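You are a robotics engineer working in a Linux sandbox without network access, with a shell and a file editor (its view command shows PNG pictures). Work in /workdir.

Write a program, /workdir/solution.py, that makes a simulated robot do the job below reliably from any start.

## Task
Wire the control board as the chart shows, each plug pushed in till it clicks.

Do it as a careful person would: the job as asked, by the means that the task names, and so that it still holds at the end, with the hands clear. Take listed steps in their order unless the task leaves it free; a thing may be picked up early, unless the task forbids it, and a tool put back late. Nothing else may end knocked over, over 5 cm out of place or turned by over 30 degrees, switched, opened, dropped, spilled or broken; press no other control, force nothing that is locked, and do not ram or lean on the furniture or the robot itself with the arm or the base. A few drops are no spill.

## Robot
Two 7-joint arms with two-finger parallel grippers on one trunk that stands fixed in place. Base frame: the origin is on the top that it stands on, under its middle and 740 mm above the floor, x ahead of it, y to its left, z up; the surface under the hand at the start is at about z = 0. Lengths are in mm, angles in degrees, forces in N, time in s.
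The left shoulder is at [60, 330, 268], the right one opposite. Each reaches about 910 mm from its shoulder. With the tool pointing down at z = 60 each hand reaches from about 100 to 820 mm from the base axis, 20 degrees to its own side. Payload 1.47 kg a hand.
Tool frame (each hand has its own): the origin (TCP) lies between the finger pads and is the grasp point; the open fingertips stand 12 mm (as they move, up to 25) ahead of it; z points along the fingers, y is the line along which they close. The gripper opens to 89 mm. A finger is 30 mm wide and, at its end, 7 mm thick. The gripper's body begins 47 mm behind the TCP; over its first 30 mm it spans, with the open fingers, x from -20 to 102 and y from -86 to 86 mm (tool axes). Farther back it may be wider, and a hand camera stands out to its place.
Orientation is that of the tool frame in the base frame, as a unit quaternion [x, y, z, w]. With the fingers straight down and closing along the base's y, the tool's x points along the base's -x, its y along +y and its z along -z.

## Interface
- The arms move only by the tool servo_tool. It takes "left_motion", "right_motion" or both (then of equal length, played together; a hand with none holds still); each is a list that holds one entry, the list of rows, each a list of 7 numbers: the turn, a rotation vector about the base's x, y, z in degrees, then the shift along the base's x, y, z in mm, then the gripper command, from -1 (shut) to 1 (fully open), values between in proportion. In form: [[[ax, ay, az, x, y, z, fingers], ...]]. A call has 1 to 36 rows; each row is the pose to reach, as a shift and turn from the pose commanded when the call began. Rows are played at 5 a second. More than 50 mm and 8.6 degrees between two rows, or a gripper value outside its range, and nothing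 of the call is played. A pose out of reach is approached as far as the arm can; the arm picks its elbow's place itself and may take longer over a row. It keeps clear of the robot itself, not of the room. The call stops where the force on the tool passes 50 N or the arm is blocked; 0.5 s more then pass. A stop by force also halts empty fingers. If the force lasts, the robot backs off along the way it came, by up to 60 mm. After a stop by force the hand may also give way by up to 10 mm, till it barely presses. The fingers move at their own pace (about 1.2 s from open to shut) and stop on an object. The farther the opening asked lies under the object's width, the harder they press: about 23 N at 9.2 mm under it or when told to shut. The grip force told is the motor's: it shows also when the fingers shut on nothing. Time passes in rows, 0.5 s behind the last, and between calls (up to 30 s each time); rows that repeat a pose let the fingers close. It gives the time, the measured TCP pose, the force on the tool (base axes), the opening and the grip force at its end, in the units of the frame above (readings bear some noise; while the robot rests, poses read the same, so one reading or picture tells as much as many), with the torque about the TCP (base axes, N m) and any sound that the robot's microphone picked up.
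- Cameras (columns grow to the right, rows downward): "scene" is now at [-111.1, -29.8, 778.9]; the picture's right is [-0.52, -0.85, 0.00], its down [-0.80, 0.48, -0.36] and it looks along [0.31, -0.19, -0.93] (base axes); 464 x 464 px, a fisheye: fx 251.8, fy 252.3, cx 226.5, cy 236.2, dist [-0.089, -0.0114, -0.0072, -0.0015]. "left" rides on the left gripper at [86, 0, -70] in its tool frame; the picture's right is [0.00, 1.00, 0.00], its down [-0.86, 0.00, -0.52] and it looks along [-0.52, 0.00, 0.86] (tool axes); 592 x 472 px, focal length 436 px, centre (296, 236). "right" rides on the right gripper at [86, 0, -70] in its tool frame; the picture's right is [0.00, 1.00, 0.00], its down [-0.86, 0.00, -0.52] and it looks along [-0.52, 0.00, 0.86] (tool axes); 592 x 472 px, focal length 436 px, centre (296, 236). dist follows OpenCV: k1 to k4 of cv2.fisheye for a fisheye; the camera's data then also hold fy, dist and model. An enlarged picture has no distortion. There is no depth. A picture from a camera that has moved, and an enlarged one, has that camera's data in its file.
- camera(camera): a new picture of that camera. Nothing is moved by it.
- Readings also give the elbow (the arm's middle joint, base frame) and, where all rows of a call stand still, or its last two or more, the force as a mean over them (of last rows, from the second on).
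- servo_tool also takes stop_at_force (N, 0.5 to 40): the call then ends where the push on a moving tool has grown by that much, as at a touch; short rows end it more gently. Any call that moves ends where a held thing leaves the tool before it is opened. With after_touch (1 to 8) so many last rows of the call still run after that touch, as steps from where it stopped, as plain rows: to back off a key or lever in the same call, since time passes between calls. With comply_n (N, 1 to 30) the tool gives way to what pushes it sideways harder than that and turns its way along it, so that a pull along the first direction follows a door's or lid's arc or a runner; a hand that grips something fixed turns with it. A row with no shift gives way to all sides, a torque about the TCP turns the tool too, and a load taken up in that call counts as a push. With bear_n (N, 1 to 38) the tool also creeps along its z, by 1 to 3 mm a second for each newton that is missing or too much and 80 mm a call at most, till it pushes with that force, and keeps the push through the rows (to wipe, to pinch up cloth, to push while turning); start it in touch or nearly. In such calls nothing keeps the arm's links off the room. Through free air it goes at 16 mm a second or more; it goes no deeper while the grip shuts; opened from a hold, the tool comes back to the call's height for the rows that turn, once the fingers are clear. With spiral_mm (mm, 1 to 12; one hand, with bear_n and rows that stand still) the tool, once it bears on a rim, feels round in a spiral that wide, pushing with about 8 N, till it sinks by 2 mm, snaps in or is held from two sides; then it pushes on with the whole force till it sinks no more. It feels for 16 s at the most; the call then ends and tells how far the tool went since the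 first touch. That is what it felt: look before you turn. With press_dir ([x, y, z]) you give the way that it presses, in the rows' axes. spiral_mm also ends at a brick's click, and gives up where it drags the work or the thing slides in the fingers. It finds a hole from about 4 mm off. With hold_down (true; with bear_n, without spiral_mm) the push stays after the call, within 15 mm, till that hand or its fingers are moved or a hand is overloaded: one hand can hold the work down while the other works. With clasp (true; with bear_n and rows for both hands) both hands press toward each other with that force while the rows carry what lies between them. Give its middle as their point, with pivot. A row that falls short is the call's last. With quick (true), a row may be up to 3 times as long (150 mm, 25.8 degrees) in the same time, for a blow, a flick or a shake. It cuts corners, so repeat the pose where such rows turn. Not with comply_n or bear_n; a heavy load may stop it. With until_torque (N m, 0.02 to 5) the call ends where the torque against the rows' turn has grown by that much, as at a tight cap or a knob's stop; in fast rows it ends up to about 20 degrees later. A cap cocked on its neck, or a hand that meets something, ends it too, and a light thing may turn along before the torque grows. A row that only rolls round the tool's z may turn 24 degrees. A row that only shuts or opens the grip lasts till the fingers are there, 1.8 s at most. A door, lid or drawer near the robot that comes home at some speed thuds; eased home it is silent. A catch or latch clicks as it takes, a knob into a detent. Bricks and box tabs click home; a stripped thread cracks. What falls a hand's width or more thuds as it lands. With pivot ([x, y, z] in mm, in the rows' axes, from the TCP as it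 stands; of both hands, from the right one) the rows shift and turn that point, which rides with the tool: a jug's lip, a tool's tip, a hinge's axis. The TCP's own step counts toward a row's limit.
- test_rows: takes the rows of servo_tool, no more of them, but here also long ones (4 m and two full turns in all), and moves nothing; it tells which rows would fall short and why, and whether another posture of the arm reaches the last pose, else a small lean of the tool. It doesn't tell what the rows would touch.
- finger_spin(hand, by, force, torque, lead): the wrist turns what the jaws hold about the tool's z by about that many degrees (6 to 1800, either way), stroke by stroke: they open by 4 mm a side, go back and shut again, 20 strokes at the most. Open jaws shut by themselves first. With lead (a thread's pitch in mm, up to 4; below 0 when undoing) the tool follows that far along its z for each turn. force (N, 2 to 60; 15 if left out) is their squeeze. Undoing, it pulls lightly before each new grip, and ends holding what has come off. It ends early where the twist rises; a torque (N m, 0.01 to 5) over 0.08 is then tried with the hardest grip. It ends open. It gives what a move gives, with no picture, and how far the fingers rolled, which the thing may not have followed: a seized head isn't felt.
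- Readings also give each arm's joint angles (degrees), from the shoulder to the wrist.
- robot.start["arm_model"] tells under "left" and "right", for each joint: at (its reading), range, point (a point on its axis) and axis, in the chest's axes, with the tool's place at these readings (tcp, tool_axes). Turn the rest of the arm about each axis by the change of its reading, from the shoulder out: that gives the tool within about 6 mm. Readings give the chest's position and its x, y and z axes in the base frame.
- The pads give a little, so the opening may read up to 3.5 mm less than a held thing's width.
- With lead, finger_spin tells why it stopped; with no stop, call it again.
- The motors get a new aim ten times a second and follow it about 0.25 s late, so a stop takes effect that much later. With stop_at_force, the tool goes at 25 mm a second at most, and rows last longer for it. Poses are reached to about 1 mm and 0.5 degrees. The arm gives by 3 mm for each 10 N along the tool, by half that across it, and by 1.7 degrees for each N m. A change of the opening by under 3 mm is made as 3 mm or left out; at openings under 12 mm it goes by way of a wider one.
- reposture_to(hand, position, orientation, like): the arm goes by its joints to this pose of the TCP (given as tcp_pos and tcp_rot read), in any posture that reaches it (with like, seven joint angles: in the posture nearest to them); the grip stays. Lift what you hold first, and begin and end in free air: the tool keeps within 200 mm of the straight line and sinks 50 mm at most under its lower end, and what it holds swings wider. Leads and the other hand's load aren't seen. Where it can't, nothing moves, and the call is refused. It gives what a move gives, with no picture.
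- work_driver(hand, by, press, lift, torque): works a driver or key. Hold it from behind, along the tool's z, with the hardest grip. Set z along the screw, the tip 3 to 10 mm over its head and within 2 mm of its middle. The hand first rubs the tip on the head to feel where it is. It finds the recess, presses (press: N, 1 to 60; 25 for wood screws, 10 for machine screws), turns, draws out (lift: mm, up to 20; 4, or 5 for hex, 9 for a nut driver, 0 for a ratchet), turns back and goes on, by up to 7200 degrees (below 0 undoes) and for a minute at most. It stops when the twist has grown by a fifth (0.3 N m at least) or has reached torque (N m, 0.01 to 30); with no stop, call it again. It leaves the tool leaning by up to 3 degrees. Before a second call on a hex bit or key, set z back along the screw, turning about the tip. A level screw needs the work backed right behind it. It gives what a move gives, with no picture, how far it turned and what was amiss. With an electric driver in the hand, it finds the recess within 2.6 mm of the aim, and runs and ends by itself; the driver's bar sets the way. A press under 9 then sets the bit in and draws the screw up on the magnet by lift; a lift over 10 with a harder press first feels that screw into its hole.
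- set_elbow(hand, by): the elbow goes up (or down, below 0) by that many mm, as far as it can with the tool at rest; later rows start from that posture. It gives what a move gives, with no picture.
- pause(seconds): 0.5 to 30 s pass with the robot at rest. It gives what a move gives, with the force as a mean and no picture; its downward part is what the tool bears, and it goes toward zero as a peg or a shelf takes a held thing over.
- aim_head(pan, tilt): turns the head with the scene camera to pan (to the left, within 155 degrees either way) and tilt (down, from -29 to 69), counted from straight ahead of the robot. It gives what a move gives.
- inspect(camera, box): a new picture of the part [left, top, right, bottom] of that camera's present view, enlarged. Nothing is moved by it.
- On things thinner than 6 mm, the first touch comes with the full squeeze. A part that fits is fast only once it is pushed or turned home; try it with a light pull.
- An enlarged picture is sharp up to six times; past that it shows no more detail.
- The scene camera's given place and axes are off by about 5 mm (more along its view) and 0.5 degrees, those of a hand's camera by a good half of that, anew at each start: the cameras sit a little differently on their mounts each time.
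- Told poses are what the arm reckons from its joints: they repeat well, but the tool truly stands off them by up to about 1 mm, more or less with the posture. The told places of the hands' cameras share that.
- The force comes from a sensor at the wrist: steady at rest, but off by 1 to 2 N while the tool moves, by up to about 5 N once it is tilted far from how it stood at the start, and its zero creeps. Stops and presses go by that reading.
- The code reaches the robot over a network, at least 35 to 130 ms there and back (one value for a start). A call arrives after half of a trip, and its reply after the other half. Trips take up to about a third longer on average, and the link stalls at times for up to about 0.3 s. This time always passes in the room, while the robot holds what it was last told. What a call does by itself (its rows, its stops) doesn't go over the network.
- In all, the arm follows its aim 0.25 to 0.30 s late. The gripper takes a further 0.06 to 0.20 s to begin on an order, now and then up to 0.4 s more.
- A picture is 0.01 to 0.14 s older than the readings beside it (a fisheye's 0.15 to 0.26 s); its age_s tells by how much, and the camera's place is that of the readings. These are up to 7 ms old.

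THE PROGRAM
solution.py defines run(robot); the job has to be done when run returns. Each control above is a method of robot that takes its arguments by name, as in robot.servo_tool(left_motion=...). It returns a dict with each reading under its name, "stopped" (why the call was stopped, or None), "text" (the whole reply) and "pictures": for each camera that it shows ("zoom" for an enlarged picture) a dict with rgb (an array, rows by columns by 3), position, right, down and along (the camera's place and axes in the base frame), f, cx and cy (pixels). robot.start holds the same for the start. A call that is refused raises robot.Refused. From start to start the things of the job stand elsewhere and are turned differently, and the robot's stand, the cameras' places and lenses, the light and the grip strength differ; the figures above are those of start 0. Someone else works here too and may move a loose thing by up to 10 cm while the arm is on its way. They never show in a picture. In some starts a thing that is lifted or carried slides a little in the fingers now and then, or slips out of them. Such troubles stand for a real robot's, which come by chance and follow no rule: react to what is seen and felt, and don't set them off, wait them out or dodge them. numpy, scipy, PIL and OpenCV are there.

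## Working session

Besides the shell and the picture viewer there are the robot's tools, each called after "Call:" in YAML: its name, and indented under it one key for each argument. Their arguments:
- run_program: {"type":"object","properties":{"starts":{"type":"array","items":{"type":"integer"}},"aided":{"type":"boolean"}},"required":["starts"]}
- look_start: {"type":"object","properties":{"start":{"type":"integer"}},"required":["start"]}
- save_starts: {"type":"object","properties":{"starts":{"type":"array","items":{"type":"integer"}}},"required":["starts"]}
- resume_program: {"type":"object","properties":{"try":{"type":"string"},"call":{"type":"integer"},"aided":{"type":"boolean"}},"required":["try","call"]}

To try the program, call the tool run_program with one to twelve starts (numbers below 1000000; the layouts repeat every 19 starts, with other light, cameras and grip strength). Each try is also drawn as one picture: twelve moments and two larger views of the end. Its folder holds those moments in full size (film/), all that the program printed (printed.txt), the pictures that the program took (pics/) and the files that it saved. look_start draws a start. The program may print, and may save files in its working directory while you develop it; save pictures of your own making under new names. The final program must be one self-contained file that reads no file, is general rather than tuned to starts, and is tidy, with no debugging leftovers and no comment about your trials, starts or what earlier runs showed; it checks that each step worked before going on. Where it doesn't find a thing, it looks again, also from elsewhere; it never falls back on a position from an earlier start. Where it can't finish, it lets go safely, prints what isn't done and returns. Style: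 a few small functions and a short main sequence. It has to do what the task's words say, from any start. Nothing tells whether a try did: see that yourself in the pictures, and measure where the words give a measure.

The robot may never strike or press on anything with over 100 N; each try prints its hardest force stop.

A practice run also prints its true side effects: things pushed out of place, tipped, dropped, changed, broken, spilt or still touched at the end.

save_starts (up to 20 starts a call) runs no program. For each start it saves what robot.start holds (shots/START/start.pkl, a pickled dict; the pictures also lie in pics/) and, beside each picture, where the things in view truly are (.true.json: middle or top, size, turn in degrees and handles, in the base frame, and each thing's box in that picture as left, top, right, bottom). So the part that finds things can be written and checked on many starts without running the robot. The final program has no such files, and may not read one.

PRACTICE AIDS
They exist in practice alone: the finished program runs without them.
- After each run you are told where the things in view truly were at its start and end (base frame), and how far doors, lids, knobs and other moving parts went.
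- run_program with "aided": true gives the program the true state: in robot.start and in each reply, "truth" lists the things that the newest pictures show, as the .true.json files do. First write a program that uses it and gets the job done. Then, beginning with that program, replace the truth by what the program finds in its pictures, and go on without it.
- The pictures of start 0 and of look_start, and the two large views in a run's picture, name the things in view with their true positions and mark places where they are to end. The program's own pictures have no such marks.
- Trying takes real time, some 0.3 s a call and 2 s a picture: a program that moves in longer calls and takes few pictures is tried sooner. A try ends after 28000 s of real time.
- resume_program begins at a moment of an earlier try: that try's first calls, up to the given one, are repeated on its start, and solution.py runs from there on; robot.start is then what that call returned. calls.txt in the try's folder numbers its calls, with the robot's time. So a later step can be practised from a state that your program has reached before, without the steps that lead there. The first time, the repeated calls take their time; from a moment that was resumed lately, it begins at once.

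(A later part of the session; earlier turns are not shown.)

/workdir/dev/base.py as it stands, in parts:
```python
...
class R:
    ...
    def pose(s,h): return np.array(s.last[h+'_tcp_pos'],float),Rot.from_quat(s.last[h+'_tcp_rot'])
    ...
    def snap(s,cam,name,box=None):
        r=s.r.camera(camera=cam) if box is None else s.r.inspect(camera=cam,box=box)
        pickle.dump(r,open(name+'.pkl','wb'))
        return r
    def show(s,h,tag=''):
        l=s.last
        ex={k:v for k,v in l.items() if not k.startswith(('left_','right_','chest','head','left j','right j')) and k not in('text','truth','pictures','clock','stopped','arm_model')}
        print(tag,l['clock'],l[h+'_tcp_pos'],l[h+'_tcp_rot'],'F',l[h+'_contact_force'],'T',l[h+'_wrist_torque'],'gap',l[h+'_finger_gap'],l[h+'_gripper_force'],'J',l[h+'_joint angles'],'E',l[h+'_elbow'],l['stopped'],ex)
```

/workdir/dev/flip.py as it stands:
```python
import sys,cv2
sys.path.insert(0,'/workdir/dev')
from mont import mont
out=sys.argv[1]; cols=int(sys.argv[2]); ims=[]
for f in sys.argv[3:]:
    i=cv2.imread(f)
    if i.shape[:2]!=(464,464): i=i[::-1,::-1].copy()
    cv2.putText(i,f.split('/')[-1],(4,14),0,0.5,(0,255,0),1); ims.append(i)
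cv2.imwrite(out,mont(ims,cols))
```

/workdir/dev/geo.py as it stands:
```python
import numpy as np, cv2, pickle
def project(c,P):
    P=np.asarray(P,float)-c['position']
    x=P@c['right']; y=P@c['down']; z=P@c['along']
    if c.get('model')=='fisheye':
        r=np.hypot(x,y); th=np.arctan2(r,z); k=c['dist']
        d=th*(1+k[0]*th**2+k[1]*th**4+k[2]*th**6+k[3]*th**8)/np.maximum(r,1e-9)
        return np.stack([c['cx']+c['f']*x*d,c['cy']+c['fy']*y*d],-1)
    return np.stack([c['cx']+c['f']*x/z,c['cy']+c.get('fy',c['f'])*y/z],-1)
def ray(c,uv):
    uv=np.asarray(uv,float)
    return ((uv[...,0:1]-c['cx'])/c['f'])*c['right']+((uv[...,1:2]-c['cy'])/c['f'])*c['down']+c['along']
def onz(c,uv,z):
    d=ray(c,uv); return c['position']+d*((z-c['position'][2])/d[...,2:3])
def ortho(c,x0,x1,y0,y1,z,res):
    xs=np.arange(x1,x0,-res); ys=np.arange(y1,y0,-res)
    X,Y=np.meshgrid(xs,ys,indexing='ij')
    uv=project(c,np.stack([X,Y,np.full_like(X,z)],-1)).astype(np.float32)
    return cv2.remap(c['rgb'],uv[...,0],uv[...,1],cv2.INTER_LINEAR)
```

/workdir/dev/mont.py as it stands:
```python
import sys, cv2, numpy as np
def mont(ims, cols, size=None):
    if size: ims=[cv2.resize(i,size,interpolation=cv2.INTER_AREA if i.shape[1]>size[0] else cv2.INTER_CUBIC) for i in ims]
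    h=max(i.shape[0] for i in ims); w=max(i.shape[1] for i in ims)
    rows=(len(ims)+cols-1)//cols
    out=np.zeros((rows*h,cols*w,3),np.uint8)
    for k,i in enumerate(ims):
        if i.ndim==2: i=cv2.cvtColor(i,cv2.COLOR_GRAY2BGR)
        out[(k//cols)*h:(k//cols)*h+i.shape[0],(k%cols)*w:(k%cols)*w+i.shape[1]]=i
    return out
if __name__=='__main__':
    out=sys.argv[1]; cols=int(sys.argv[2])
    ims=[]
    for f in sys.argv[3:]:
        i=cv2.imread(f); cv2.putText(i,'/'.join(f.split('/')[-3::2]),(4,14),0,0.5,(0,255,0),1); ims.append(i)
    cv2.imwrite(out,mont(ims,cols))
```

Call:
run_program:
  starts: [0,2]

```text
start 0: the program ran to its end; ended at 47 s after 50 calls; force stops 0; side effects: none; picture: runs/004_start0/film.png
truly, at the start (base frame, mm): blue network lead middle [211.0, 183.0, 4.0]; orange lamp lead middle [214.0, 129.0, 4.0]; yellow bus lead middle [221.0, 45.0, 3.0]; yellow bus lead middle [195.0, -40.0, 3.0]; yellow bus lead middle [289.0, -88.0, 3.0]; yellow bus plug middle [347.0, -18.0, 6.0], turned -84.0 degrees; yellow bus plug middle [351.0, -60.0, 6.0], turned -84.0 degrees; yellow bus lead middle [241.0, -206.0, 3.0]; yellow bus plug middle [329.0, -189.0, 6.0], turned -93.0 degrees; yellow bus plug middle [327.0, -231.0, 6.0], turned -93.0 degrees; yellow bus lead middle [265.0, -291.0, 3.0]; yellow bus plug middle [355.0, -292.0, 6.0], turned -104.0 degrees; yellow bus plug middle [344.0, -333.0, 6.0], turned -104.0 degrees; wiring chart middle [611.0, -147.0, 133.0], turned -91.0 degrees; white middle plate middle [420.0, -520.0, 15.0], turned -80.0 degrees; left roller board middle [270.0, -515.0, 5.0], turned -90.0 degrees
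truly, at the end (base frame, mm): blue network lead middle [211.0, 183.0, 4.0]; blue network plug middle [301.0, 194.0, 6.0], turned -69.0 degrees; orange lamp lead middle [214.0, 129.0, 4.0]; orange lamp plug middle [300.0, 152.0, 7.0], turned -89.0 degrees; orange lamp plug middle [305.0, 109.0, 6.0], turned -89.0 degrees; yellow bus lead middle [221.0, 45.0, 3.0]; yellow bus plug middle [310.0, 58.0, 6.0], turned -95.0 degrees; yellow bus plug middle [306.0, 16.0, 6.0], turned -95.0 degrees; yellow bus lead middle [195.0, -40.0, 3.0]; yellow bus lead middle [289.0, -88.0, 3.0]; yellow bus plug middle [347.0, -18.0, 6.0], turned -84.0 degrees; yellow bus lead middle [241.0, -206.0, 3.0]; yellow bus lead middle [265.0, -291.0, 3.0]; wiring chart middle [611.0, -147.0, 133.0], turned -91.0 degrees
2] None {}
 24.8 [349.5, -100.0, 99.8] [0.215, 0.968, -0.027, 0.126] F [0.2, 1.2, -0.1] T [-0.17, 0.03, -0.03] gap 88.7 0.1 J [64.4, -9.4, -21.4, 151.6, -30.6, 35.3, -87.0] E [76.9, -338.0, 565.0] None {}
 26.4 [339.2, -19.8, 89.7] [0.001, 0.966, -0.003, 0.259] F [0.0, 1.8, -0.3] T [-0.23, -0.02, -0.12] gap 88.7 0.0 J [66.0, -1.1, -12.3, 148.3, -61.6, 27.7, -71.8] E [88.9, -292.8, 562.1] None {}
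 28.1 [370.0, -20.0, 110.4] [-0.001, 1.0, 0.0, 0.002] F [0.1, 0.1, -0.3] T [0.0, 0.0, 0.01] gap 88.7 0.1 J [61.3, 4.2, -16.3, 133.4, 1.5, 42.4, -136.2] E [107.0, -273.9, 557.1] None {}
 29.7 [349.8, -20.0, 100.1] [-0.216, 0.968, 0.029, 0.128] F [-0.1, 1.3, -0.1] T [-0.18, -0.01, -0.03] gap 88.7 0.0 J [61.7, -2.9, -14.3, 148.7, -17.9, 21.1, -141.9] E [88.0, -304.9, 563.0] None {}
 32.0 [349.6, -19.9, 100.3] [0.214, 0.968, -0.027, 0.127] F [0.0, 1.1, -0.6] T [-0.16, -0.01, -0.03] gap 88.7 0.1 J [61.1, 1.7, -9.2, 139.6, -23.7, 37.6, -84.4] E [96.9, -281.1, 558.9] None {}
 33.6 [339.5, 60.8, 90.4] [-0.001, 0.966, 0.0, 0.259] F [-0.6, 2.1, -0.4] T [-0.27, -0.09, -0.14] gap 88.7 0.1 J [74.0, 9.8, -13.2, 135.0, -52.0, 30.8, -74.4] E [99.1, -237.0, 548.0] None {}
 35.3 [369.4, 60.4, 109.7] [0.0, 1.0, 0.0, 0.0] F [0.0, -0.2, 0.0] T [0.03, 0.0, 0.01] gap 88.7 0.0 J [55.7, 14.2, -4.3, 120.0, 1.4, 45.9, -129.5] E [132.0, -231.0, 539.0] None {}
 37.0 [349.4, 59.6, 99.7] [-0.214, 0.968, 0.028, 0.128] F [-0.4, 0.8, 0.0] T [-0.1, -0.05, -0.02] gap 88.7 0.1 J [58.4, 7.5, -3.7, 135.7, -16.8, 24.6, -135.7] E [110.0, -255.0, 551.9] None {}
 39.2 [349.8, 59.9, 100.5] [0.214, 0.968, -0.028, 0.128] F [-0.2, 1.4, -0.4] T [-0.21, -0.04, -0.04] gap 88.7 0.1 J [65.1, 12.6, -6.9, 125.1, -20.3, 42.3, -81.5] E [114.0, -228.0, 543.0] None {}
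 40.9 [339.6, 140.6, 90.1] [0.001, 0.967, -0.001, 0.256] F [-0.6, 2.3, -0.1] T [-0.3, -0.07, -0.16] gap 88.7 0.0 J [76.1, 20.7, -10.4, 119.5, -43.1, 35.7, -78.5] E [105.9, -185.0, 524.1] None {}
 42.6 [369.4, 140.5, 109.8] [-0.001, 1.0, 0.0, 0.0] F [0.5, 0.4, -0.2] T [-0.06, 0.09, 0.02] gap 88.7 0.1 J [52.9, 25.2, 4.2, 103.7, -2.3, 51.3, -121.9] E [160.9, -190.1, 511.1] None {}
 44.3 [349.8, 139.6, 100.0] [-0.217, 0.967, 0.027, 0.128] F [0.2, 0.7, 0.2] T [-0.1, 0.05, -0.01] gap 88.7 0.1 J [56.3, 18.3, 4.0, 120.0, -19.5, 30.9, -129.5] E [136.0, -210.1, 529.8] None {}
 46.6 [349.7, 140.2, 99.9] [0.215, 0.968, -0.029, 0.127] F [-0.7, 1.1, -0.9] T [-0.18, -0.12, -0.02] gap 88.7 0.1 J [68.4, 24.3, -5.7, 107.9, -16.9, 48.8, -80.5] E [126.8, -175.9, 514.0] None {}

start 2: the program ran to its end; ended at 51 s after 50 calls; force stops 0; side effects: none; picture: runs/004_start2/film.png
truly, at the start (base frame, mm): blue network lead middle [289.0, 364.0, 3.0]; blue network plug middle [377.0, 389.0, 6.0], turned -87.0 degrees; blue network plug middle [379.0, 347.0, 6.0], turned -87.0 degrees; orange lamp lead middle [248.0, 289.0, 3.0]; orange lamp plug middle [336.0, 310.0, 6.0], turned -90.0 degrees; orange lamp plug middle [336.0, 268.0, 6.0], turned -90.0 degrees; yellow bus lead middle [231.0, 173.0, 3.0]; yellow bus plug middle [318.0, 154.0, 6.0], turned -89.0 degrees; yellow bus lead middle [315.0, 120.0, 3.0]; yellow bus plug middle [398.0, 157.0, 6.0], turned -84.0 degrees; yellow bus plug middle [403.0, 115.0, 6.0], turned -84.0 degrees; yellow bus lead middle [317.0, 19.0, 3.0]; yellow bus plug middle [403.0, 44.0, 6.0], turned -87.0 degrees; yellow bus plug middle [405.0, 2.0, 6.0], turned -87.0 degrees; yellow bus lead middle [276.0, -68.0, 3.0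]; yellow bus plug middle [363.0, -45.0, 6.0], turned -88.0 degrees
truly, at the end (base frame, mm): blue network lead middle [289.0, 364.0, 3.0]; blue network plug middle [377.0, 389.0, 6.0], turned -87.0 degrees; blue network plug middle [379.0, 347.0, 6.0], turned -87.0 degrees; orange lamp lead middle [248.0, 289.0, 3.0]; orange lamp plug middle [336.0, 310.0, 6.0], turned -90.0 degrees; orange lamp plug middle [336.0, 268.0, 6.0], turned -90.0 degrees; yellow bus lead middle [231.0, 173.0, 3.0]; yellow bus plug middle [317.0, 196.0, 6.0], turned -89.0 degrees; yellow bus plug middle [318.0, 154.0, 6.0], turned -89.0 degrees; yellow bus lead middle [315.0, 120.0, 3.0]; yellow bus plug middle [398.0, 157.0, 6.0], turned -84.0 degrees; yellow bus plug middle [403.0, 115.0, 6.0], turned -84.0 degrees; yellow bus lead middle [317.0, 19.0, 3.0]; yellow bus plug middle [403.0, 44.0, 6.0], turned -87.0 degrees; yellow bus plug middle [405.0, 2.0, 6.0], turned -87.0 degrees; yellow bus lead middle [276.0, -68.0, 3.0]
-349.0, 565.0] None {}
 27.1 [349.8, -99.4, 99.9] [0.214, 0.968, -0.027, 0.129] F [-0.1, -0.4, -0.2] T [0.04, -0.01, 0.02] gap 88.8 0.1 J [38.2, -8.9, 5.4, 152.1, -24.3, 33.4, -91.5] E [62.0, -321.9, 566.1] None {}
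 29.0 [339.3, -19.6, 90.0] [0.0, 0.965, 0.0, 0.261] F [-0.2, -0.2, 0.2] T [0.01, -0.01, 0.01] gap 88.8 0.2 J [39.0, -1.3, 14.5, 148.6, -61.7, 27.0, -71.6] E [85.8, -291.9, 562.1] None {}
 30.8 [370.3, -20.1, 110.1] [-0.001, 1.0, 0.0, -0.001] F [-0.1, -0.1, -0.1] T [0.0, -0.01, 0.01] gap 88.8 0.1 J [35.1, 4.3, 9.9, 133.1, -1.0, 42.8, -134.4] E [114.9, -279.8, 556.0] None {}
 32.6 [350.2, -19.5, 100.3] [-0.216, 0.967, 0.028, 0.128] F [-0.1, -0.3, 0.5] T [0.05, -0.01, 0.01] gap 88.8 0.0 J [36.1, -2.9, 11.7, 148.8, -14.9, 20.7, -144.0] E [82.9, -299.9, 563.1] None {}
 35.1 [349.7, -19.8, 99.8] [0.214, 0.968, -0.026, 0.129] F [0.0, -0.4, 0.0] T [0.04, 0.0, 0.02] gap 88.8 0.1 J [36.1, 1.8, 15.9, 139.6, -25.3, 37.6, -83.1] E [100.0, -283.1, 559.2] None {}
 36.9 [339.6, 60.7, 90.0] [-0.001, 0.966, 0.0, 0.257] F [-0.1, -0.3, 0.1] T [0.03, -0.01, 0.03] gap 88.8 0.0 J [43.3, 10.2, 18.1, 134.3, -58.0, 34.6, -70.9] E [122.1, -248.9, 547.9] None {}
 38.8 [370.0, 59.7, 110.4] [-0.001, 1.0, 0.0, 0.0] F [-0.1, -0.4, 0.2] T [0.06, -0.01, 0.0] gap 88.8 0.1 J [31.1, 15.0, 21.2, 119.9, -7.5, 46.3, -123.2] E [156.0, -250.2, 538.1] None {}
 40.6 [349.9, 60.0, 100.2] [-0.215, 0.968, 0.028, 0.126] F [0.1, -0.2, 0.1] T [0.02, 0.01, 0.01] gap 88.8 0.0 J [32.8, 8.3, 21.7, 135.0, -23.8, 26.1, -130.8] E [124.9, -265.0, 550.9] None {}
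 43.0 [349.7, 60.7, 100.2] [0.215, 0.968, -0.027, 0.129] F [0.0, -0.4, -0.2] T [0.05, 0.0, 0.01] gap 88.8 0.0 J [41.8, 13.3, 17.2, 124.5, -27.6, 44.2, -76.2] E [136.0, -241.0, 542.1] None {}
 45.0 [340.1, 140.7, 89.7] [-0.001, 0.966, 0.001, 0.26] F [0.0, -0.3, 0.2] T [0.03, 0.02, 0.03] gap 88.8 0.1 J [51.9, 21.5, 15.8, 118.3, -55.0, 41.7, -71.4] E [143.9, -199.9, 522.1] None {}
 46.8 [370.2, 140.2, 110.4] [-0.002, 1.0, -0.002, 0.0] F [0.3, -0.1, -0.3] T [0.01, 0.05, 0.0] gap 88.8 0.0 J [32.4, 28.0, 27.8, 103.1, -16.0, 53.0, -113.0] E [198.0, -213.9, 505.0] None {}
 48.6 [350.0, 140.0, 100.2] [-0.214, 0.968, 0.029, 0.129] F [0.0, -0.5, 0.2] T [0.07, 0.01, 0.02] gap 88.8 0.0 J [35.6, 20.3, 25.5, 119.2, -31.8, 33.5, -120.8] E [165.2, -226.9, 526.8] None {}
 51.1 [350.0, 140.5, 100.3] [0.216, 0.968, -0.031, 0.126] F [-0.1, -0.3, -0.4] T [0.03, -0.03, 0.01] gap 88.8 0.1 J [47.5, 25.6, 17.7, 106.7, -28.8, 52.5, -72.8] E [164.0, -193.1, 511.1] None {}
```

```bash
cd /workdir; cat > dev/t4.py <<'EOF'
import sys,pickle; sys.path.insert(0,'/workdir/dev')
from geo import *; from mont import mont
def face(c,x,y0,y1,z0,z1,res):
    ys=np.arange(y1,y0,-res); zs=np.arange(z1,z0,-res)
    Z,Y=np.meshgrid(zs,ys,indexing='ij')
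    uv=project(c,np.stack([np.full_like(Y,x),Y,Z],-1)).astype(np.float32)
    return cv2.remap(c['rgb'],uv[...,0],uv[...,1],cv2.INTER_LINEAR)
ims=[]
for k in (0,4,8,12,16,20,21,22,23):
    c=pickle.load(open(f'runs/004_start0/c{k:02d}.pkl','rb'))['pictures']['right']
    ims.append(face(c,410,-360,300,-5,65,0.4)[...,::-1])
cv2.imwrite('dev/v.png',mont(ims,1))
EOF
python3 dev/t4.py
```

```text
(no output)
```

View /workdir/dev/v.png

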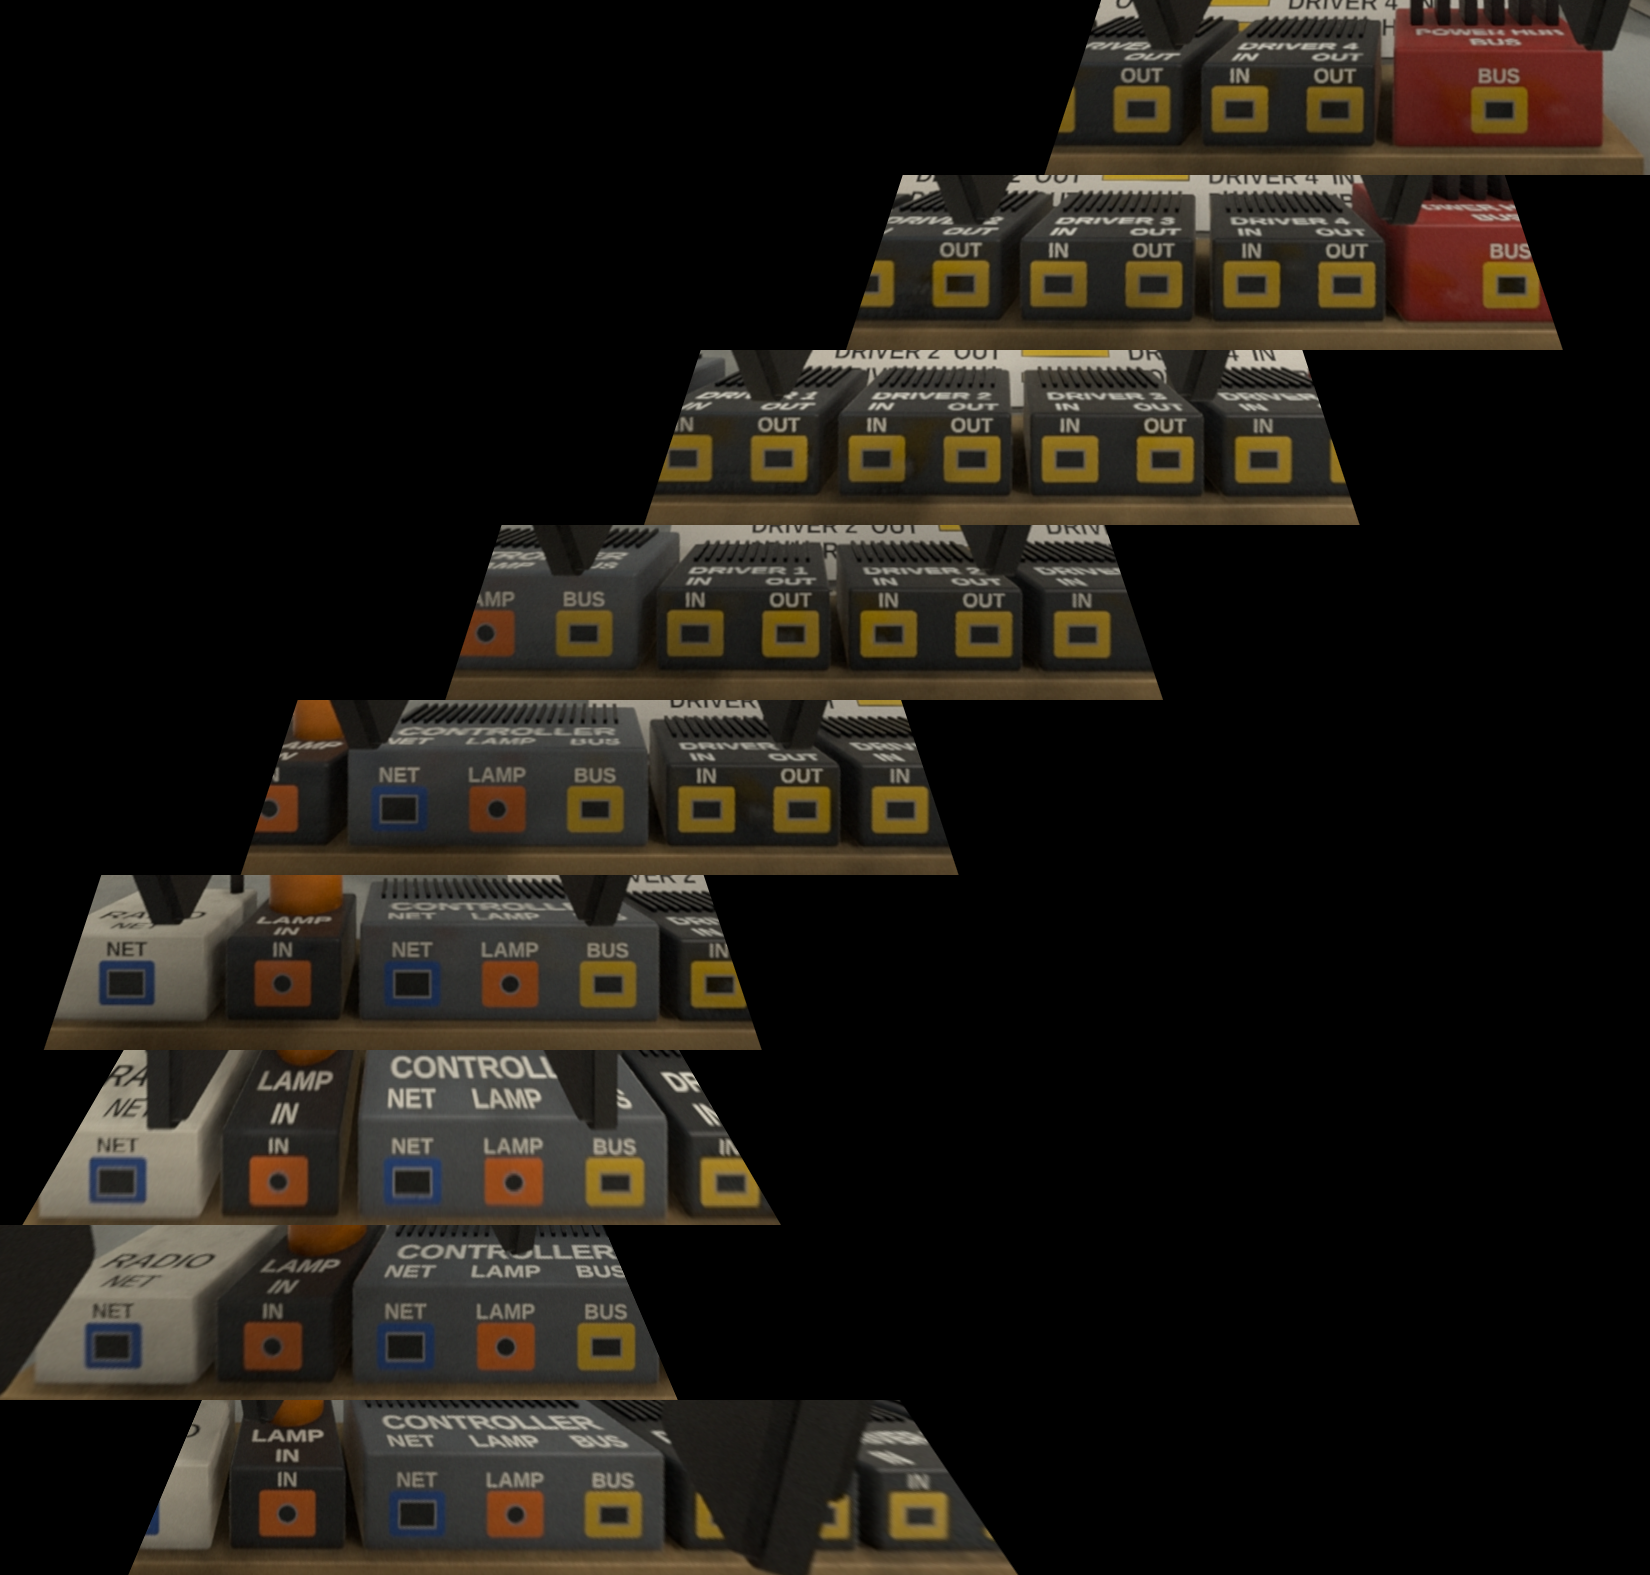

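```bash
cd /workdir; cat > dev/t5.py <<'EOF'
import sys,pickle; sys.path.insert(0,'/workdir/dev')
from geo import *; from mont import mont
from scipy.optimize import least_squares
from scipy.spatial.transform import Rotation as Rot
np.set_printoptions(precision=2,suppress=True,linewidth=200)
kinds='bobo'+'y'*10
MIX={'y':(0,1,-1),'o':(1,0,-1),'b':(-1,0,1)}
HOLE={'y':(12,7.5),'o':(7.5,7.5),'b':(15,11)}
res=0.2
def tmpl(k,W=21.5,H=17.5):
    u,v=np.meshgrid(np.arange(-13,13.01,res),np.arange(-11,11.01,res))
    o=np.clip((W/2-abs(u))/0.5+.5,0,1)*np.clip((H/2-abs(v))/0.5+.5,0,1)
    h=np.clip((HOLE[k][0]/2-abs(u))/0.5+.5,0,1)*np.clip((HOLE[k][1]/2-abs(v))/0.5+.5,0,1) if k!='o' else np.clip((3.9-np.hypot(u,v))/.5+.5,0,1)
    return (o-h).astype(np.float32)
def find(c,P,k,m=10):
    u,v=np.meshgrid(np.arange(-13-m,13.01+m,res),np.arange(-11-m,11.01+m,res))
    uv=project(c,P+np.stack([0*u,-u,-v],-1)).astype(np.float32)
    im=cv2.remap((c['rgb']@np.array(MIX[k])).astype(np.float32),uv[...,0],uv[...,1],cv2.INTER_LINEAR)
    s=cv2.matchTemplate(im,tmpl(k),cv2.TM_CCOEFF_NORMED)
    i,j=np.unravel_index(s.argmax(),s.shape)
    if not(0<i<s.shape[0]-1 and 0<j<s.shape[1]-1): return None
    di=(s[i-1,j]-s[i+1,j])/2/(s[i-1,j]-2*s[i,j]+s[i+1,j]); dj=(s[i,j-1]-s[i,j+1])/2/(s[i,j-1]-2*s[i,j]+s[i,j+1])
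    Q=P+np.array([0,-((j+dj)*res-m),-((i+di)*res-m)])
    cor=project(c,Q+np.array([[0,a,b] for a in(-13,13) for b in (-11,11)]))
    if cor.min()<0 or cor[:,0].max()>591 or cor[:,1].max()>471: return None
    return project(c,Q),s[i,j],im,((j+dj),(i+di))
def fix(c,m):
    R=np.stack([c['right'],c['down'],c['along']],1); d=dict(c)
    d['position']=c['position']+R@m[:3]; R=R@Rot.from_rotvec(m[3:6],degrees=True).as_matrix()
    d['right'],d['down'],d['along']=R.T; d['f']=c['f']*(1+m[6]/100); d['cx']=c['cx']-0.5; d['cy']=c['cy']-0.5
    return d
for run,x0,yoff in (('004_start0',402,0),('004_start2',462,145)):
    cams=[pickle.load(open(f'runs/{run}/c{k:02d}.pkl','rb'))['pictures']['right'] for k in range(24)]
    ys=np.array([245,184,135,97,59,17,-20,-57,-94,-131,-168,-205,-242,-300.])+yoff
    P=np.stack([np.full(14,x0),ys,np.full(14,25)],1).astype(float); m=np.zeros(7)
    for it in range(3):
        obs=[]
        for a,c in enumerate(cams):
            for b in range(14):
                r=find(fix(c,m),P[b],kinds[b],12 if it==0 else 4)
                if r and r[1]>0.88: obs.append((a,b,r[0],r[1]))
        def f(x):
            cs=[fix(c,x[:7]) for c in cams]
            return np.r_[np.concatenate([project(cs[a],x[7+3*b:10+3*b])-uv for a,b,uv,s in obs]),0.001*(x[7:]-P.ravel())]
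        o=least_squares(f,np.r_[m,P.ravel()],loss='soft_l1'); m=o.x[:7]; P=o.x[7:].reshape(-1,3)
        print(len(obs),'rms',o.fun[:2*len(obs)].std(),m,np.median([o[3] for o in obs]))
    print(P.T); print(-np.diff(P[:,1]))
    # per-view residual
    r=o.fun[:2*len(obs)].reshape(-1,2); A=np.array([o_[0] for o_ in obs])
    print(np.array([r[A==a].mean(0) if (A==a).any() else [0,0] for a in range(24)]).T)
    for b in (0,1,2,4,6,13):
        a=max([o_ for o_ in obs if o_[1]==b],key=lambda t:t[3],default=[None])[0]
        if a is None: continue
        im=find(fix(cams[a],m),P[b],kinds[b],4)[2]; h,w=im.shape
        gx=np.gradient(im[h//2-10:h//2+10].mean(0)); gy=np.gradient(im[:,w//2-10:w//2+10].mean(1))
        print(b,'W',(gx[w//2+40:].argmin()+w//2+40-gx[:w//2-40].argmax())*res,'H',(gy[h//2+35:h//2+55].argmin()+h//2+35-gy[h//2-55:h//2-35].argmax()-h//2+55)*res,'hw',(gx[w//2:w//2+45].argmax()+45-gx[w//2-45:w//2].argmin())*res,'hh',(gy[h//2:h//2+35].argmax()+35-gy[h//2-35:h//2].argmin())*res)
EOF
python3 dev/t5.py
```

```text
119 rms 0.20273269445782746 [-4.    1.49  0.55 -0.1  -0.03 -0.11 -0.15] 0.9385525
119 rms 0.2017317555775181 [-4.03  1.51  0.54 -0.1  -0.02 -0.11 -0.16] 0.93867666
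119 rms 0.20173526581468457 [-4.03  1.51  0.54 -0.1  -0.02 -0.11 -0.16] 0.93893445
[[ 404.72  401.02  400.92  400.98  401.05  401.15  401.18  401.17  401.14  401.13  401.14  401.12  401.26  401.32]
 [ 241.77  180.74  131.85   94.89   57.9    15.87  -20.16  -57.18  -93.2  -130.22 -166.23 -203.24 -239.23 -301.27]
 [  26.53   28.29   28.29   28.3    28.23   28.11   28.08   28.1    28.09   28.13   28.05   28.1    27.98   27.93]]
[61.03 48.89 36.96 36.98 42.04 36.03 37.01 36.02 37.02 36.01 37.01 36.   62.04]
[[-0.09 -0.06  0.03  0.01  0.13 -0.12  0.06 -0.18  0.    0.08  0.1   0.11  0.01  0.04 -0.31  0.43 -0.4   0.12 -0.06 -0.05  0.28  0.19  0.09 -0.38]
 [ 0.34 -0.03 -0.23 -0.18  0.05 -0.23  0.12 -0.05 -0.01  0.24  0.2  -0.01 -0.25 -0.13 -0.14  0.28  0.16 -0.18  0.1  -0.21 -0.08  0.35 -0.15  0.09]]
0 W 21.400000000000002 H 16.8 hw 15.0 hh 11.200000000000001
1 W 21.200000000000003 H 17.6 hw 7.6000000000000005 hh 7.6000000000000005
2 W 21.0 H 17.2 hw 14.600000000000001 hh 10.600000000000001
4 W 21.200000000000003 H 17.2 hw 11.8 hh 8.0
6 W 21.200000000000003 H 17.2 hw 11.8 hh 7.800000000000001
13 W 21.200000000000003 H 17.2 hw 11.8 hh 7.800000000000001
80 rms 0.19535388270909826 [-0.72 -2.63 -3.76  0.17 -0.15  0.05  0.25] 0.9410296
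96 rms 0.18369151670405312 [-0.75 -2.73 -3.92  0.14 -0.13  0.03  0.3 ] 0.9419596
95 rms 0.18405428772577948 [-0.75 -2.72 -4.02  0.14 -0.13  0.03  0.34] 0.9417729
[[ 462.    462.    448.92  448.95  449.02  449.32  449.29  449.32  449.43  449.37  449.23  449.23  449.11  449.04]
 [ 390.    329.    280.94  244.13  207.33  165.4   129.45   92.45   56.42   19.41  -16.57  -53.58  -89.56 -151.54]
 [  25.     25.     27.67   27.8    27.69   27.56   27.59   27.55   27.5    27.53   27.63   27.57   27.65   27.58]]
[61.   48.06 36.82 36.8  41.92 35.96 37.   36.03 37.   35.98 37.01 35.98 61.98]
[[-0.72  0.    0.35  0.   -0.19  0.38  0.26  0.05 -0.34 -0.18  0.11  0.34  0.02  0.1  -0.07  0.22  0.03 -0.03  0.02 -0.24 -0.05 -0.04  0.08 -0.01]
 [ 0.48  0.    0.32  0.   -0.09  0.15  0.08  0.15 -0.17  0.1  -0.22  0.23  0.02 -0.15  0.04 -0.15 -0.14 -0.12  0.06  0.2  -0.03  0.09  0.15 -0.03]]
2 W 21.0 H 17.2 hw 14.4 hh 11.0
4 W 21.200000000000003 H 17.0 hw 11.8 hh 7.800000000000001
6 W 21.0 H 17.2 hw 11.600000000000001 hh 7.6000000000000005
13 W 21.200000000000003 H 17.2 hw 11.8 hh 7.6000000000000005
```

```bash
cd /workdir; cat >> dev/geo.py <<'EOF'
from scipy.spatial.transform import Rotation as Rot
def fix(c,m):
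    m=np.asarray(m,float)
    R=np.stack([c['right'],c['down'],c['along']],1); d=dict(c)
    d['position']=c['position']+R@m[:3]; R=R@Rot.from_rotvec(m[3:6],degrees=True).as_matrix()
    d['right'],d['down'],d['along']=R.T; d['f']=c['f']*(1+(m[6] if len(m)>6 else 0)/100); d['cx']=c['cx']-0.5; d['cy']=c['cy']-0.5
    return d
EOF
cat > solution.py <<'EOF'
import sys,os,time
sys.path.insert(0,'/workdir/dev')
def run(robot):
    from base import R,ori,np
    r=R(robot)
    r.go('left',[470,330,300],ori(0,0))
    r.go('right',[340,-250,200],ori(0,0)); 
    k=0
    for P in ((327,-231),(305,109),(301,194)):
        r.go('right',[P[0],P[1],90],ori(0,0))
        for (dx,dy,z,yaw,pitch) in ((25,0,70,0,-25),(0,0,45,0,0),(0,0,45,60,10),(0,0,60,-60,10)):
            r.go('right',[P[0]+dx,P[1]+dy,z],ori(yaw,pitch),hold=1)
            c=r.snap('right','c%02d'%k)['pictures']['right']
            from geo import project
            u,v=project(c,[P[0],P[1],6])
            r.snap('right','z%02d'%k,[int(u-120),int(v-96),int(u+120),int(v+96)])
            k+=1
        r.go('right',[P[0],P[1],90],ori(0,0))
EOF
```

```text
(no output)
```

Call:
run_program:
  starts: [0]

```text
start 0: the program ran to its end; ended at 41 s after 44 calls; force stops 0; side effects: none; picture: runs/005_start0/film.png
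truly, at the start (base frame, mm): blue network lead middle [211.0, 183.0, 4.0]; orange lamp lead middle [214.0, 129.0, 4.0]; yellow bus lead middle [221.0, 45.0, 3.0]; yellow bus lead middle [195.0, -40.0, 3.0]; yellow bus lead middle [289.0, -88.0, 3.0]; yellow bus plug middle [347.0, -18.0, 6.0], turned -84.0 degrees; yellow bus plug middle [351.0, -60.0, 6.0], turned -84.0 degrees; yellow bus lead middle [241.0, -206.0, 3.0]; yellow bus plug middle [329.0, -189.0, 6.0], turned -93.0 degrees; yellow bus plug middle [327.0, -231.0, 6.0], turned -93.0 degrees; yellow bus lead middle [265.0, -291.0, 3.0]; yellow bus plug middle [355.0, -292.0, 6.0], turned -104.0 degrees; yellow bus plug middle [344.0, -333.0, 6.0], turned -104.0 degrees; wiring chart middle [611.0, -147.0, 133.0], turned -91.0 degrees; white middle plate middle [420.0, -520.0, 15.0], turned -80.0 degrees; left roller board middle [270.0, -515.0, 5.0], turned -90.0 degrees
truly, at the end (base frame, mm): blue network lead middle [211.0, 183.0, 4.0]; blue network plug middle [287.0, 234.0, 6.0], turned -68.0 degrees; blue network plug middle [301.0, 194.0, 6.0], turned -69.0 degrees; orange lamp lead middle [214.0, 129.0, 4.0]; orange lamp plug middle [300.0, 152.0, 7.0], turned -89.0 degrees; orange lamp plug middle [305.0, 109.0, 6.0], turned -89.0 degrees; yellow bus lead middle [221.0, 45.0, 3.0]; yellow bus lead middle [195.0, -40.0, 3.0]; yellow bus lead middle [289.0, -88.0, 3.0]; yellow bus lead middle [241.0, -206.0, 3.0]; yellow bus lead middle [265.0, -291.0, 3.0]; wiring chart middle [611.0, -147.0, 133.0], turned -91.0 degrees
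```

```bash
cd /workdir; cd runs/005_start0/pics; python3 /workdir/dev/flip.py /workdir/dev/v0.png 4 *zoom.png; python3 -c "
import cv2; i=cv2.imread('/workdir/dev/v0.png'); cv2.imwrite('/workdir/dev/v.png',cv2.resize(i,None,fx=.75,fy=.75,interpolation=cv2.INTER_AREA))"
```

```text
(no output)
```

View /workdir/dev/v.png

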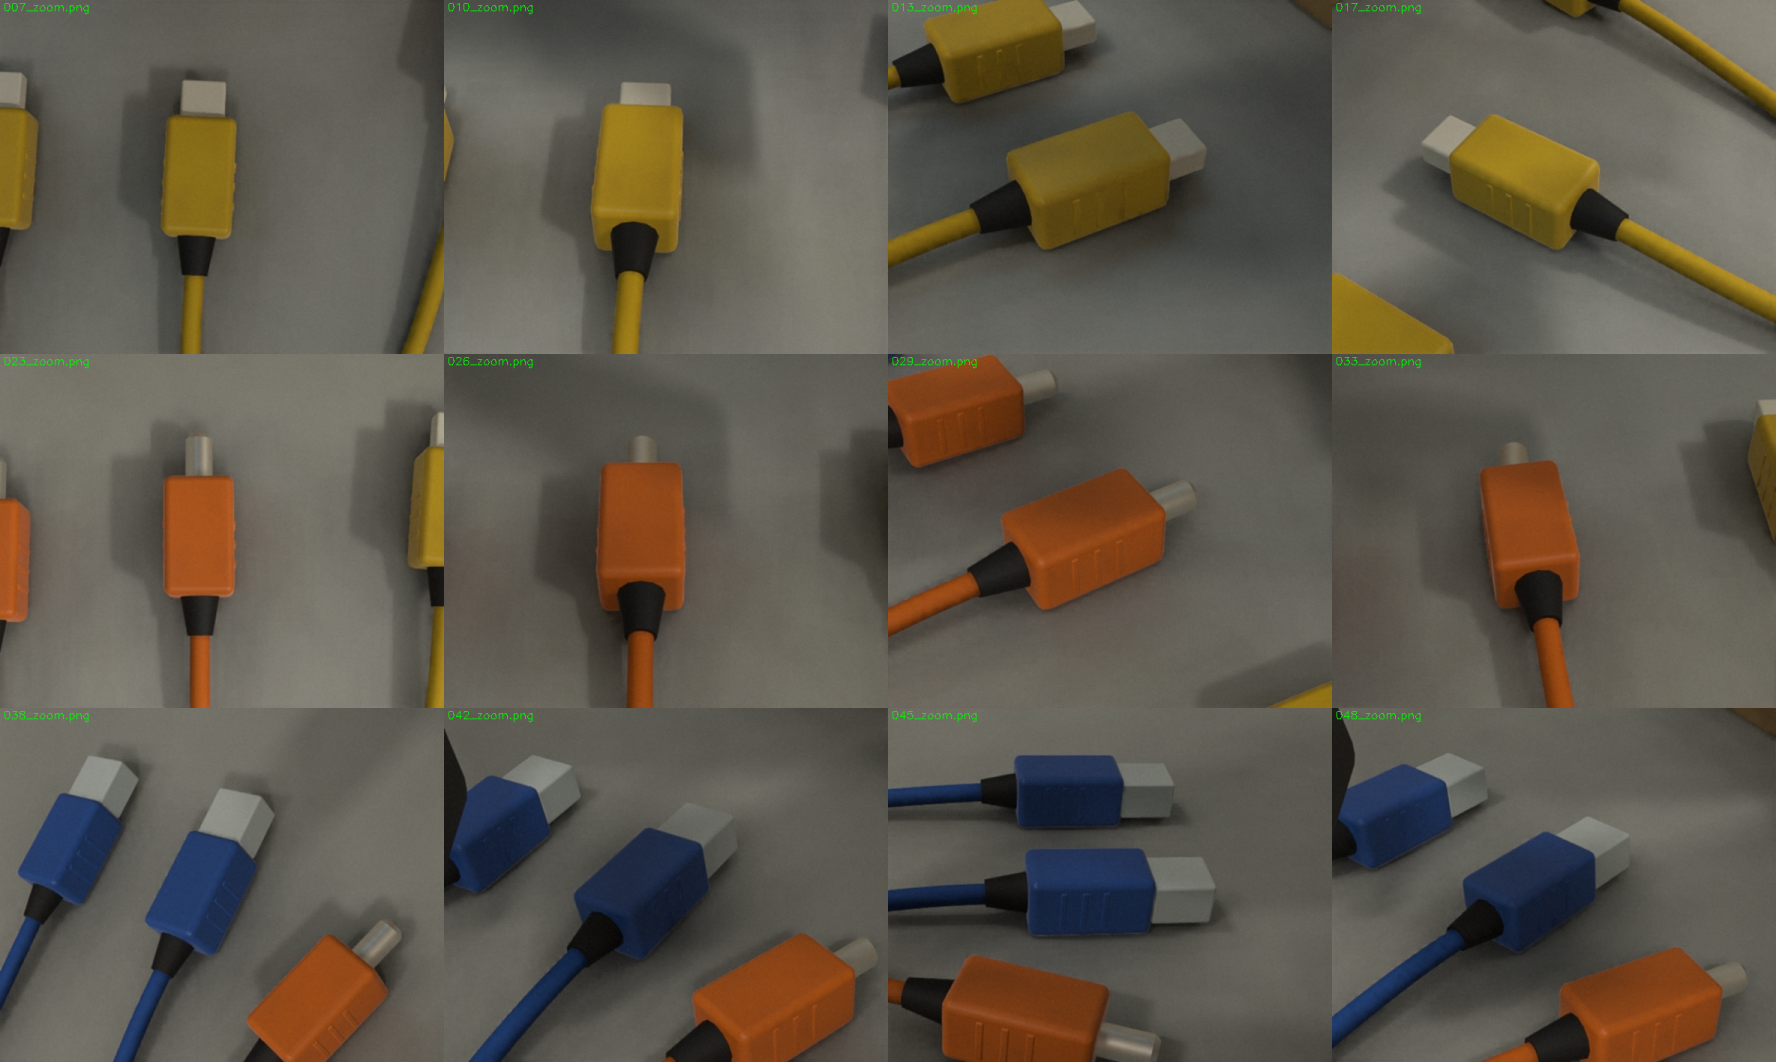

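```bash
cd /workdir; cat > dev/t6.py <<'EOF'
import sys,pickle; sys.path.insert(0,'/workdir/dev')
from geo import *; from mont import mont
m=[-4.03,1.51,0.54,-0.1,-0.02,-0.11,-0.16]
ims=[]
for k,P in ((0,(327,-231)),(4,(305,109)),(10,(301,194))):
    c=fix(pickle.load(open(f'runs/005_start0/z{k:02d}.pkl','rb'))['pictures']['zoom'],m)
    for z in (12,8.5):
        im=ortho(c,P[0]-30,P[0]+30,P[1]-15,P[1]+15,z,0.1)[...,::-1].copy()
        im=np.clip(im*1.5,0,255).astype(np.uint8)
        for i in range(0,600,20): cv2.line(im,(0,i),(25 if i%100==0 else 8,i),(0,255,0)); cv2.line(im,(i,0),(i,25 if i%100==0 else 8),(0,255,0))
        ims.append(im)
cv2.imwrite('dev/v.png',mont(ims,6))
EOF
python3 dev/t6.py
cat > solution.py <<'EOF'
import sys,os,time
sys.path.insert(0,'/workdir/dev')
def run(robot):
    from base import R,ori,np
    r=R(robot); h='right'
    def tr(tag):
        x=r.snap(h,tag); p=r.pose(h)[0]
        t=min((t for t in x['truth'] if 'plug' in t['name']),key=lambda t:np.linalg.norm(np.array(t['centre'])-p))
        print('   truth',tag,t['centre'],t['yaw'],t['tilt'],t['foot_top_z'])
    def G(w): return 2*w/89-1
    r.go('left',[470,330,300],ori(0,0))
    P=np.array([329,-189.]); yaw=-3; d=np.array([np.cos(np.radians(yaw)),np.sin(np.radians(yaw))])
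    Q=P-d*5
    r.go(h,[*Q,70],ori(yaw,0),g=G(28),hold=4); r.show(h); tr('pre')
    r.go(h,[*Q,32],hold=1); r.show(h)
    r.go(h,[*Q,18],stop_at_force=3,step=2); r.show(h,'touch')
    z=r.pose(h)[0][2]
    r.go(h,[*Q,z+3],hold=1); r.show(h); tr('down')
    r.go(h,r.cmd[h][0],g=-1,hold=4); r.show(h,'shut'); tr('shut')
    zg=r.pose(h)[0][2]
    r.go(h,[*Q,60],hold=1); r.show(h); tr('lift')
    S=np.array([401.1,-203.2,28.1])
    pre=S+[-25-12,0,zg-6]
    r.go(h,pre,ori(0,0),hold=2); r.show(h); tr('front')
    r.snap(h,'zfront',[216,290,376,460])
    for k in range(6,26,1):
        r.go(h,pre+[k,0,0],hold=1); r.show(h,str(k))
        if abs(r.last['right_contact_force'][0])>28: break
    tr('in')
    r.snap(h,'zin',[216,290,376,460])
    r.go(h,r.cmd[h][0]-[4,0,0],hold=1); r.show(h,'back')
    r.go(h,r.cmd[h][0]-[1,0,0],hold=1); r.show(h,'back')
    r.go(h,r.cmd[h][0],g=G(24),hold=4); r.show(h,'open')
    r.go(h,r.cmd[h][0]+[0,0,50],hold=1); r.show(h,'up'); tr('end')
    print('.'*1500)
EOF
```

```text
(no output)
```

View /workdir/dev/v.png

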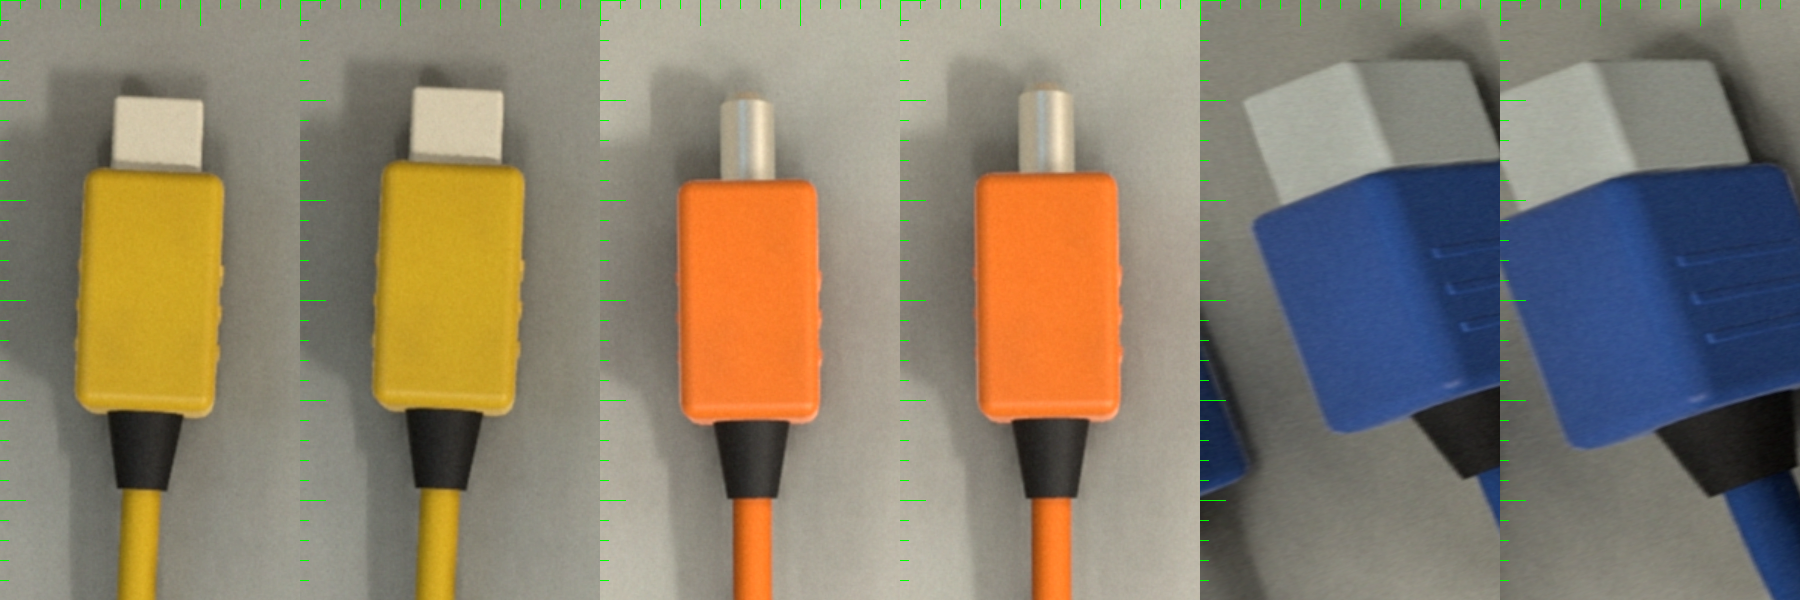

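Call:
run_program:
  starts: [0]
  aided: true

```text
start 0: the program ran to its end; ended at 38 s after 41 calls; force stops 0; side effects: none; picture: runs/006_start0/film.png
truly, at the start (base frame, mm): blue network lead middle [211.0, 183.0, 4.0]; orange lamp lead middle [214.0, 129.0, 4.0]; yellow bus lead middle [221.0, 45.0, 3.0]; yellow bus lead middle [195.0, -40.0, 3.0]; yellow bus lead middle [289.0, -88.0, 3.0]; yellow bus plug middle [347.0, -18.0, 6.0], turned -84.0 degrees; yellow bus plug middle [351.0, -60.0, 6.0], turned -84.0 degrees; yellow bus lead middle [241.0, -206.0, 3.0]; yellow bus plug middle [329.0, -189.0, 6.0], turned -93.0 degrees; yellow bus plug middle [327.0, -231.0, 6.0], turned -93.0 degrees; yellow bus lead middle [265.0, -291.0, 3.0]; yellow bus plug middle [355.0, -292.0, 6.0], turned -104.0 degrees; yellow bus plug middle [344.0, -333.0, 6.0], turned -104.0 degrees; wiring chart middle [611.0, -147.0, 133.0], turned -91.0 degrees; white middle plate middle [420.0, -520.0, 15.0], turned -80.0 degrees; left roller board middle [270.0, -515.0, 5.0], turned -90.0 degrees
truly, at the end (base frame, mm): blue network lead middle [211.0, 183.0, 4.0]; orange lamp lead middle [214.0, 129.0, 4.0]; yellow bus lead middle [221.0, 45.0, 3.0]; yellow bus lead middle [195.0, -40.0, 3.0]; yellow bus lead middle [289.0, -88.0, 3.0]; yellow bus lead middle [294.0, -217.0, 9.0]; yellow bus plug middle [388.0, -203.0, 27.0], turned -90.0 degrees; yellow bus plug middle [372.0, -254.0, 6.0], turned -98.0 degrees; yellow bus lead middle [265.0, -291.0, 3.0]; yellow bus plug middle [355.0, -292.0, 6.0], turned -104.0 degrees; wiring chart middle [611.0, -147.0, 133.0], turned -91.0 degrees; white middle plate middle [420.0, -520.0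, 15.0], turned -80.0 degrees; left roller board middle [270.0, -515.0, 5.0], turned -90.0 degrees
.06] gap 13.9 22.7 J [101.6, -9.2, -83.0, 152.9, -18.4, 30.3, -145.0] E [118.9, -359.0, 558.0] None {}
   truth in [388.0, -203.0, 27.0] -90.0 89 [21.0, 34.0]
back 33.8 [383.5, -203.0, 49.0] [0.001, 1.0, 0.0, -0.002] F [-4.8, 1.8, -2.3] T [-0.06, 0.13, 0.01] gap 13.9 23.0 J [100.3, -9.5, -81.9, 153.3, -19.2, 29.7, -144.5] E [119.1, -360.9, 558.1] None {}
back 34.8 [383.4, -203.1, 49.0] [0.0, 1.0, 0.001, -0.001] F [0.1, 3.0, -6.2] T [0.02, 0.13, 0.05] gap 13.9 22.8 J [99.8, -9.7, -81.5, 153.5, -19.6, 29.5, -144.4] E [117.9, -362.1, 558.0] None {}
open 37.2 [383.4, -203.1, 48.9] [0.0, 1.0, 0.001, -0.001] F [0.1, 0.6, -0.3] T [-0.08, 0.03, 0.01] gap 24.1 0.1 J [99.9, -9.7, -81.7, 153.4, -19.5, 29.4, -144.4] E [117.9, -362.1, 558.0] None {}
up 38.4 [384.1, -203.6, 99.8] [0.002, 1.0, -0.001, 0.001] F [0.0, 0.2, -0.2] T [-0.03, 0.01, 0.01] gap 24.1 0.1 J [82.8, -22.0, -63.3, 150.6, -29.3, 43.5, -136.4] E [96.0, -423.0, 548.0] None {}
   truth end [388.0, -203.0, 27.0] -90.0 89 [21.0, 33.0]
......................................................................................................................................................................................................................................................................................................................................................................................................................................................................................................................................................................................................................................................................................................................................................................................................................................................................................................................................................................................................................................................................................................................................................................................................................................................................................................................................................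......................................................................................................................................................................................................
```

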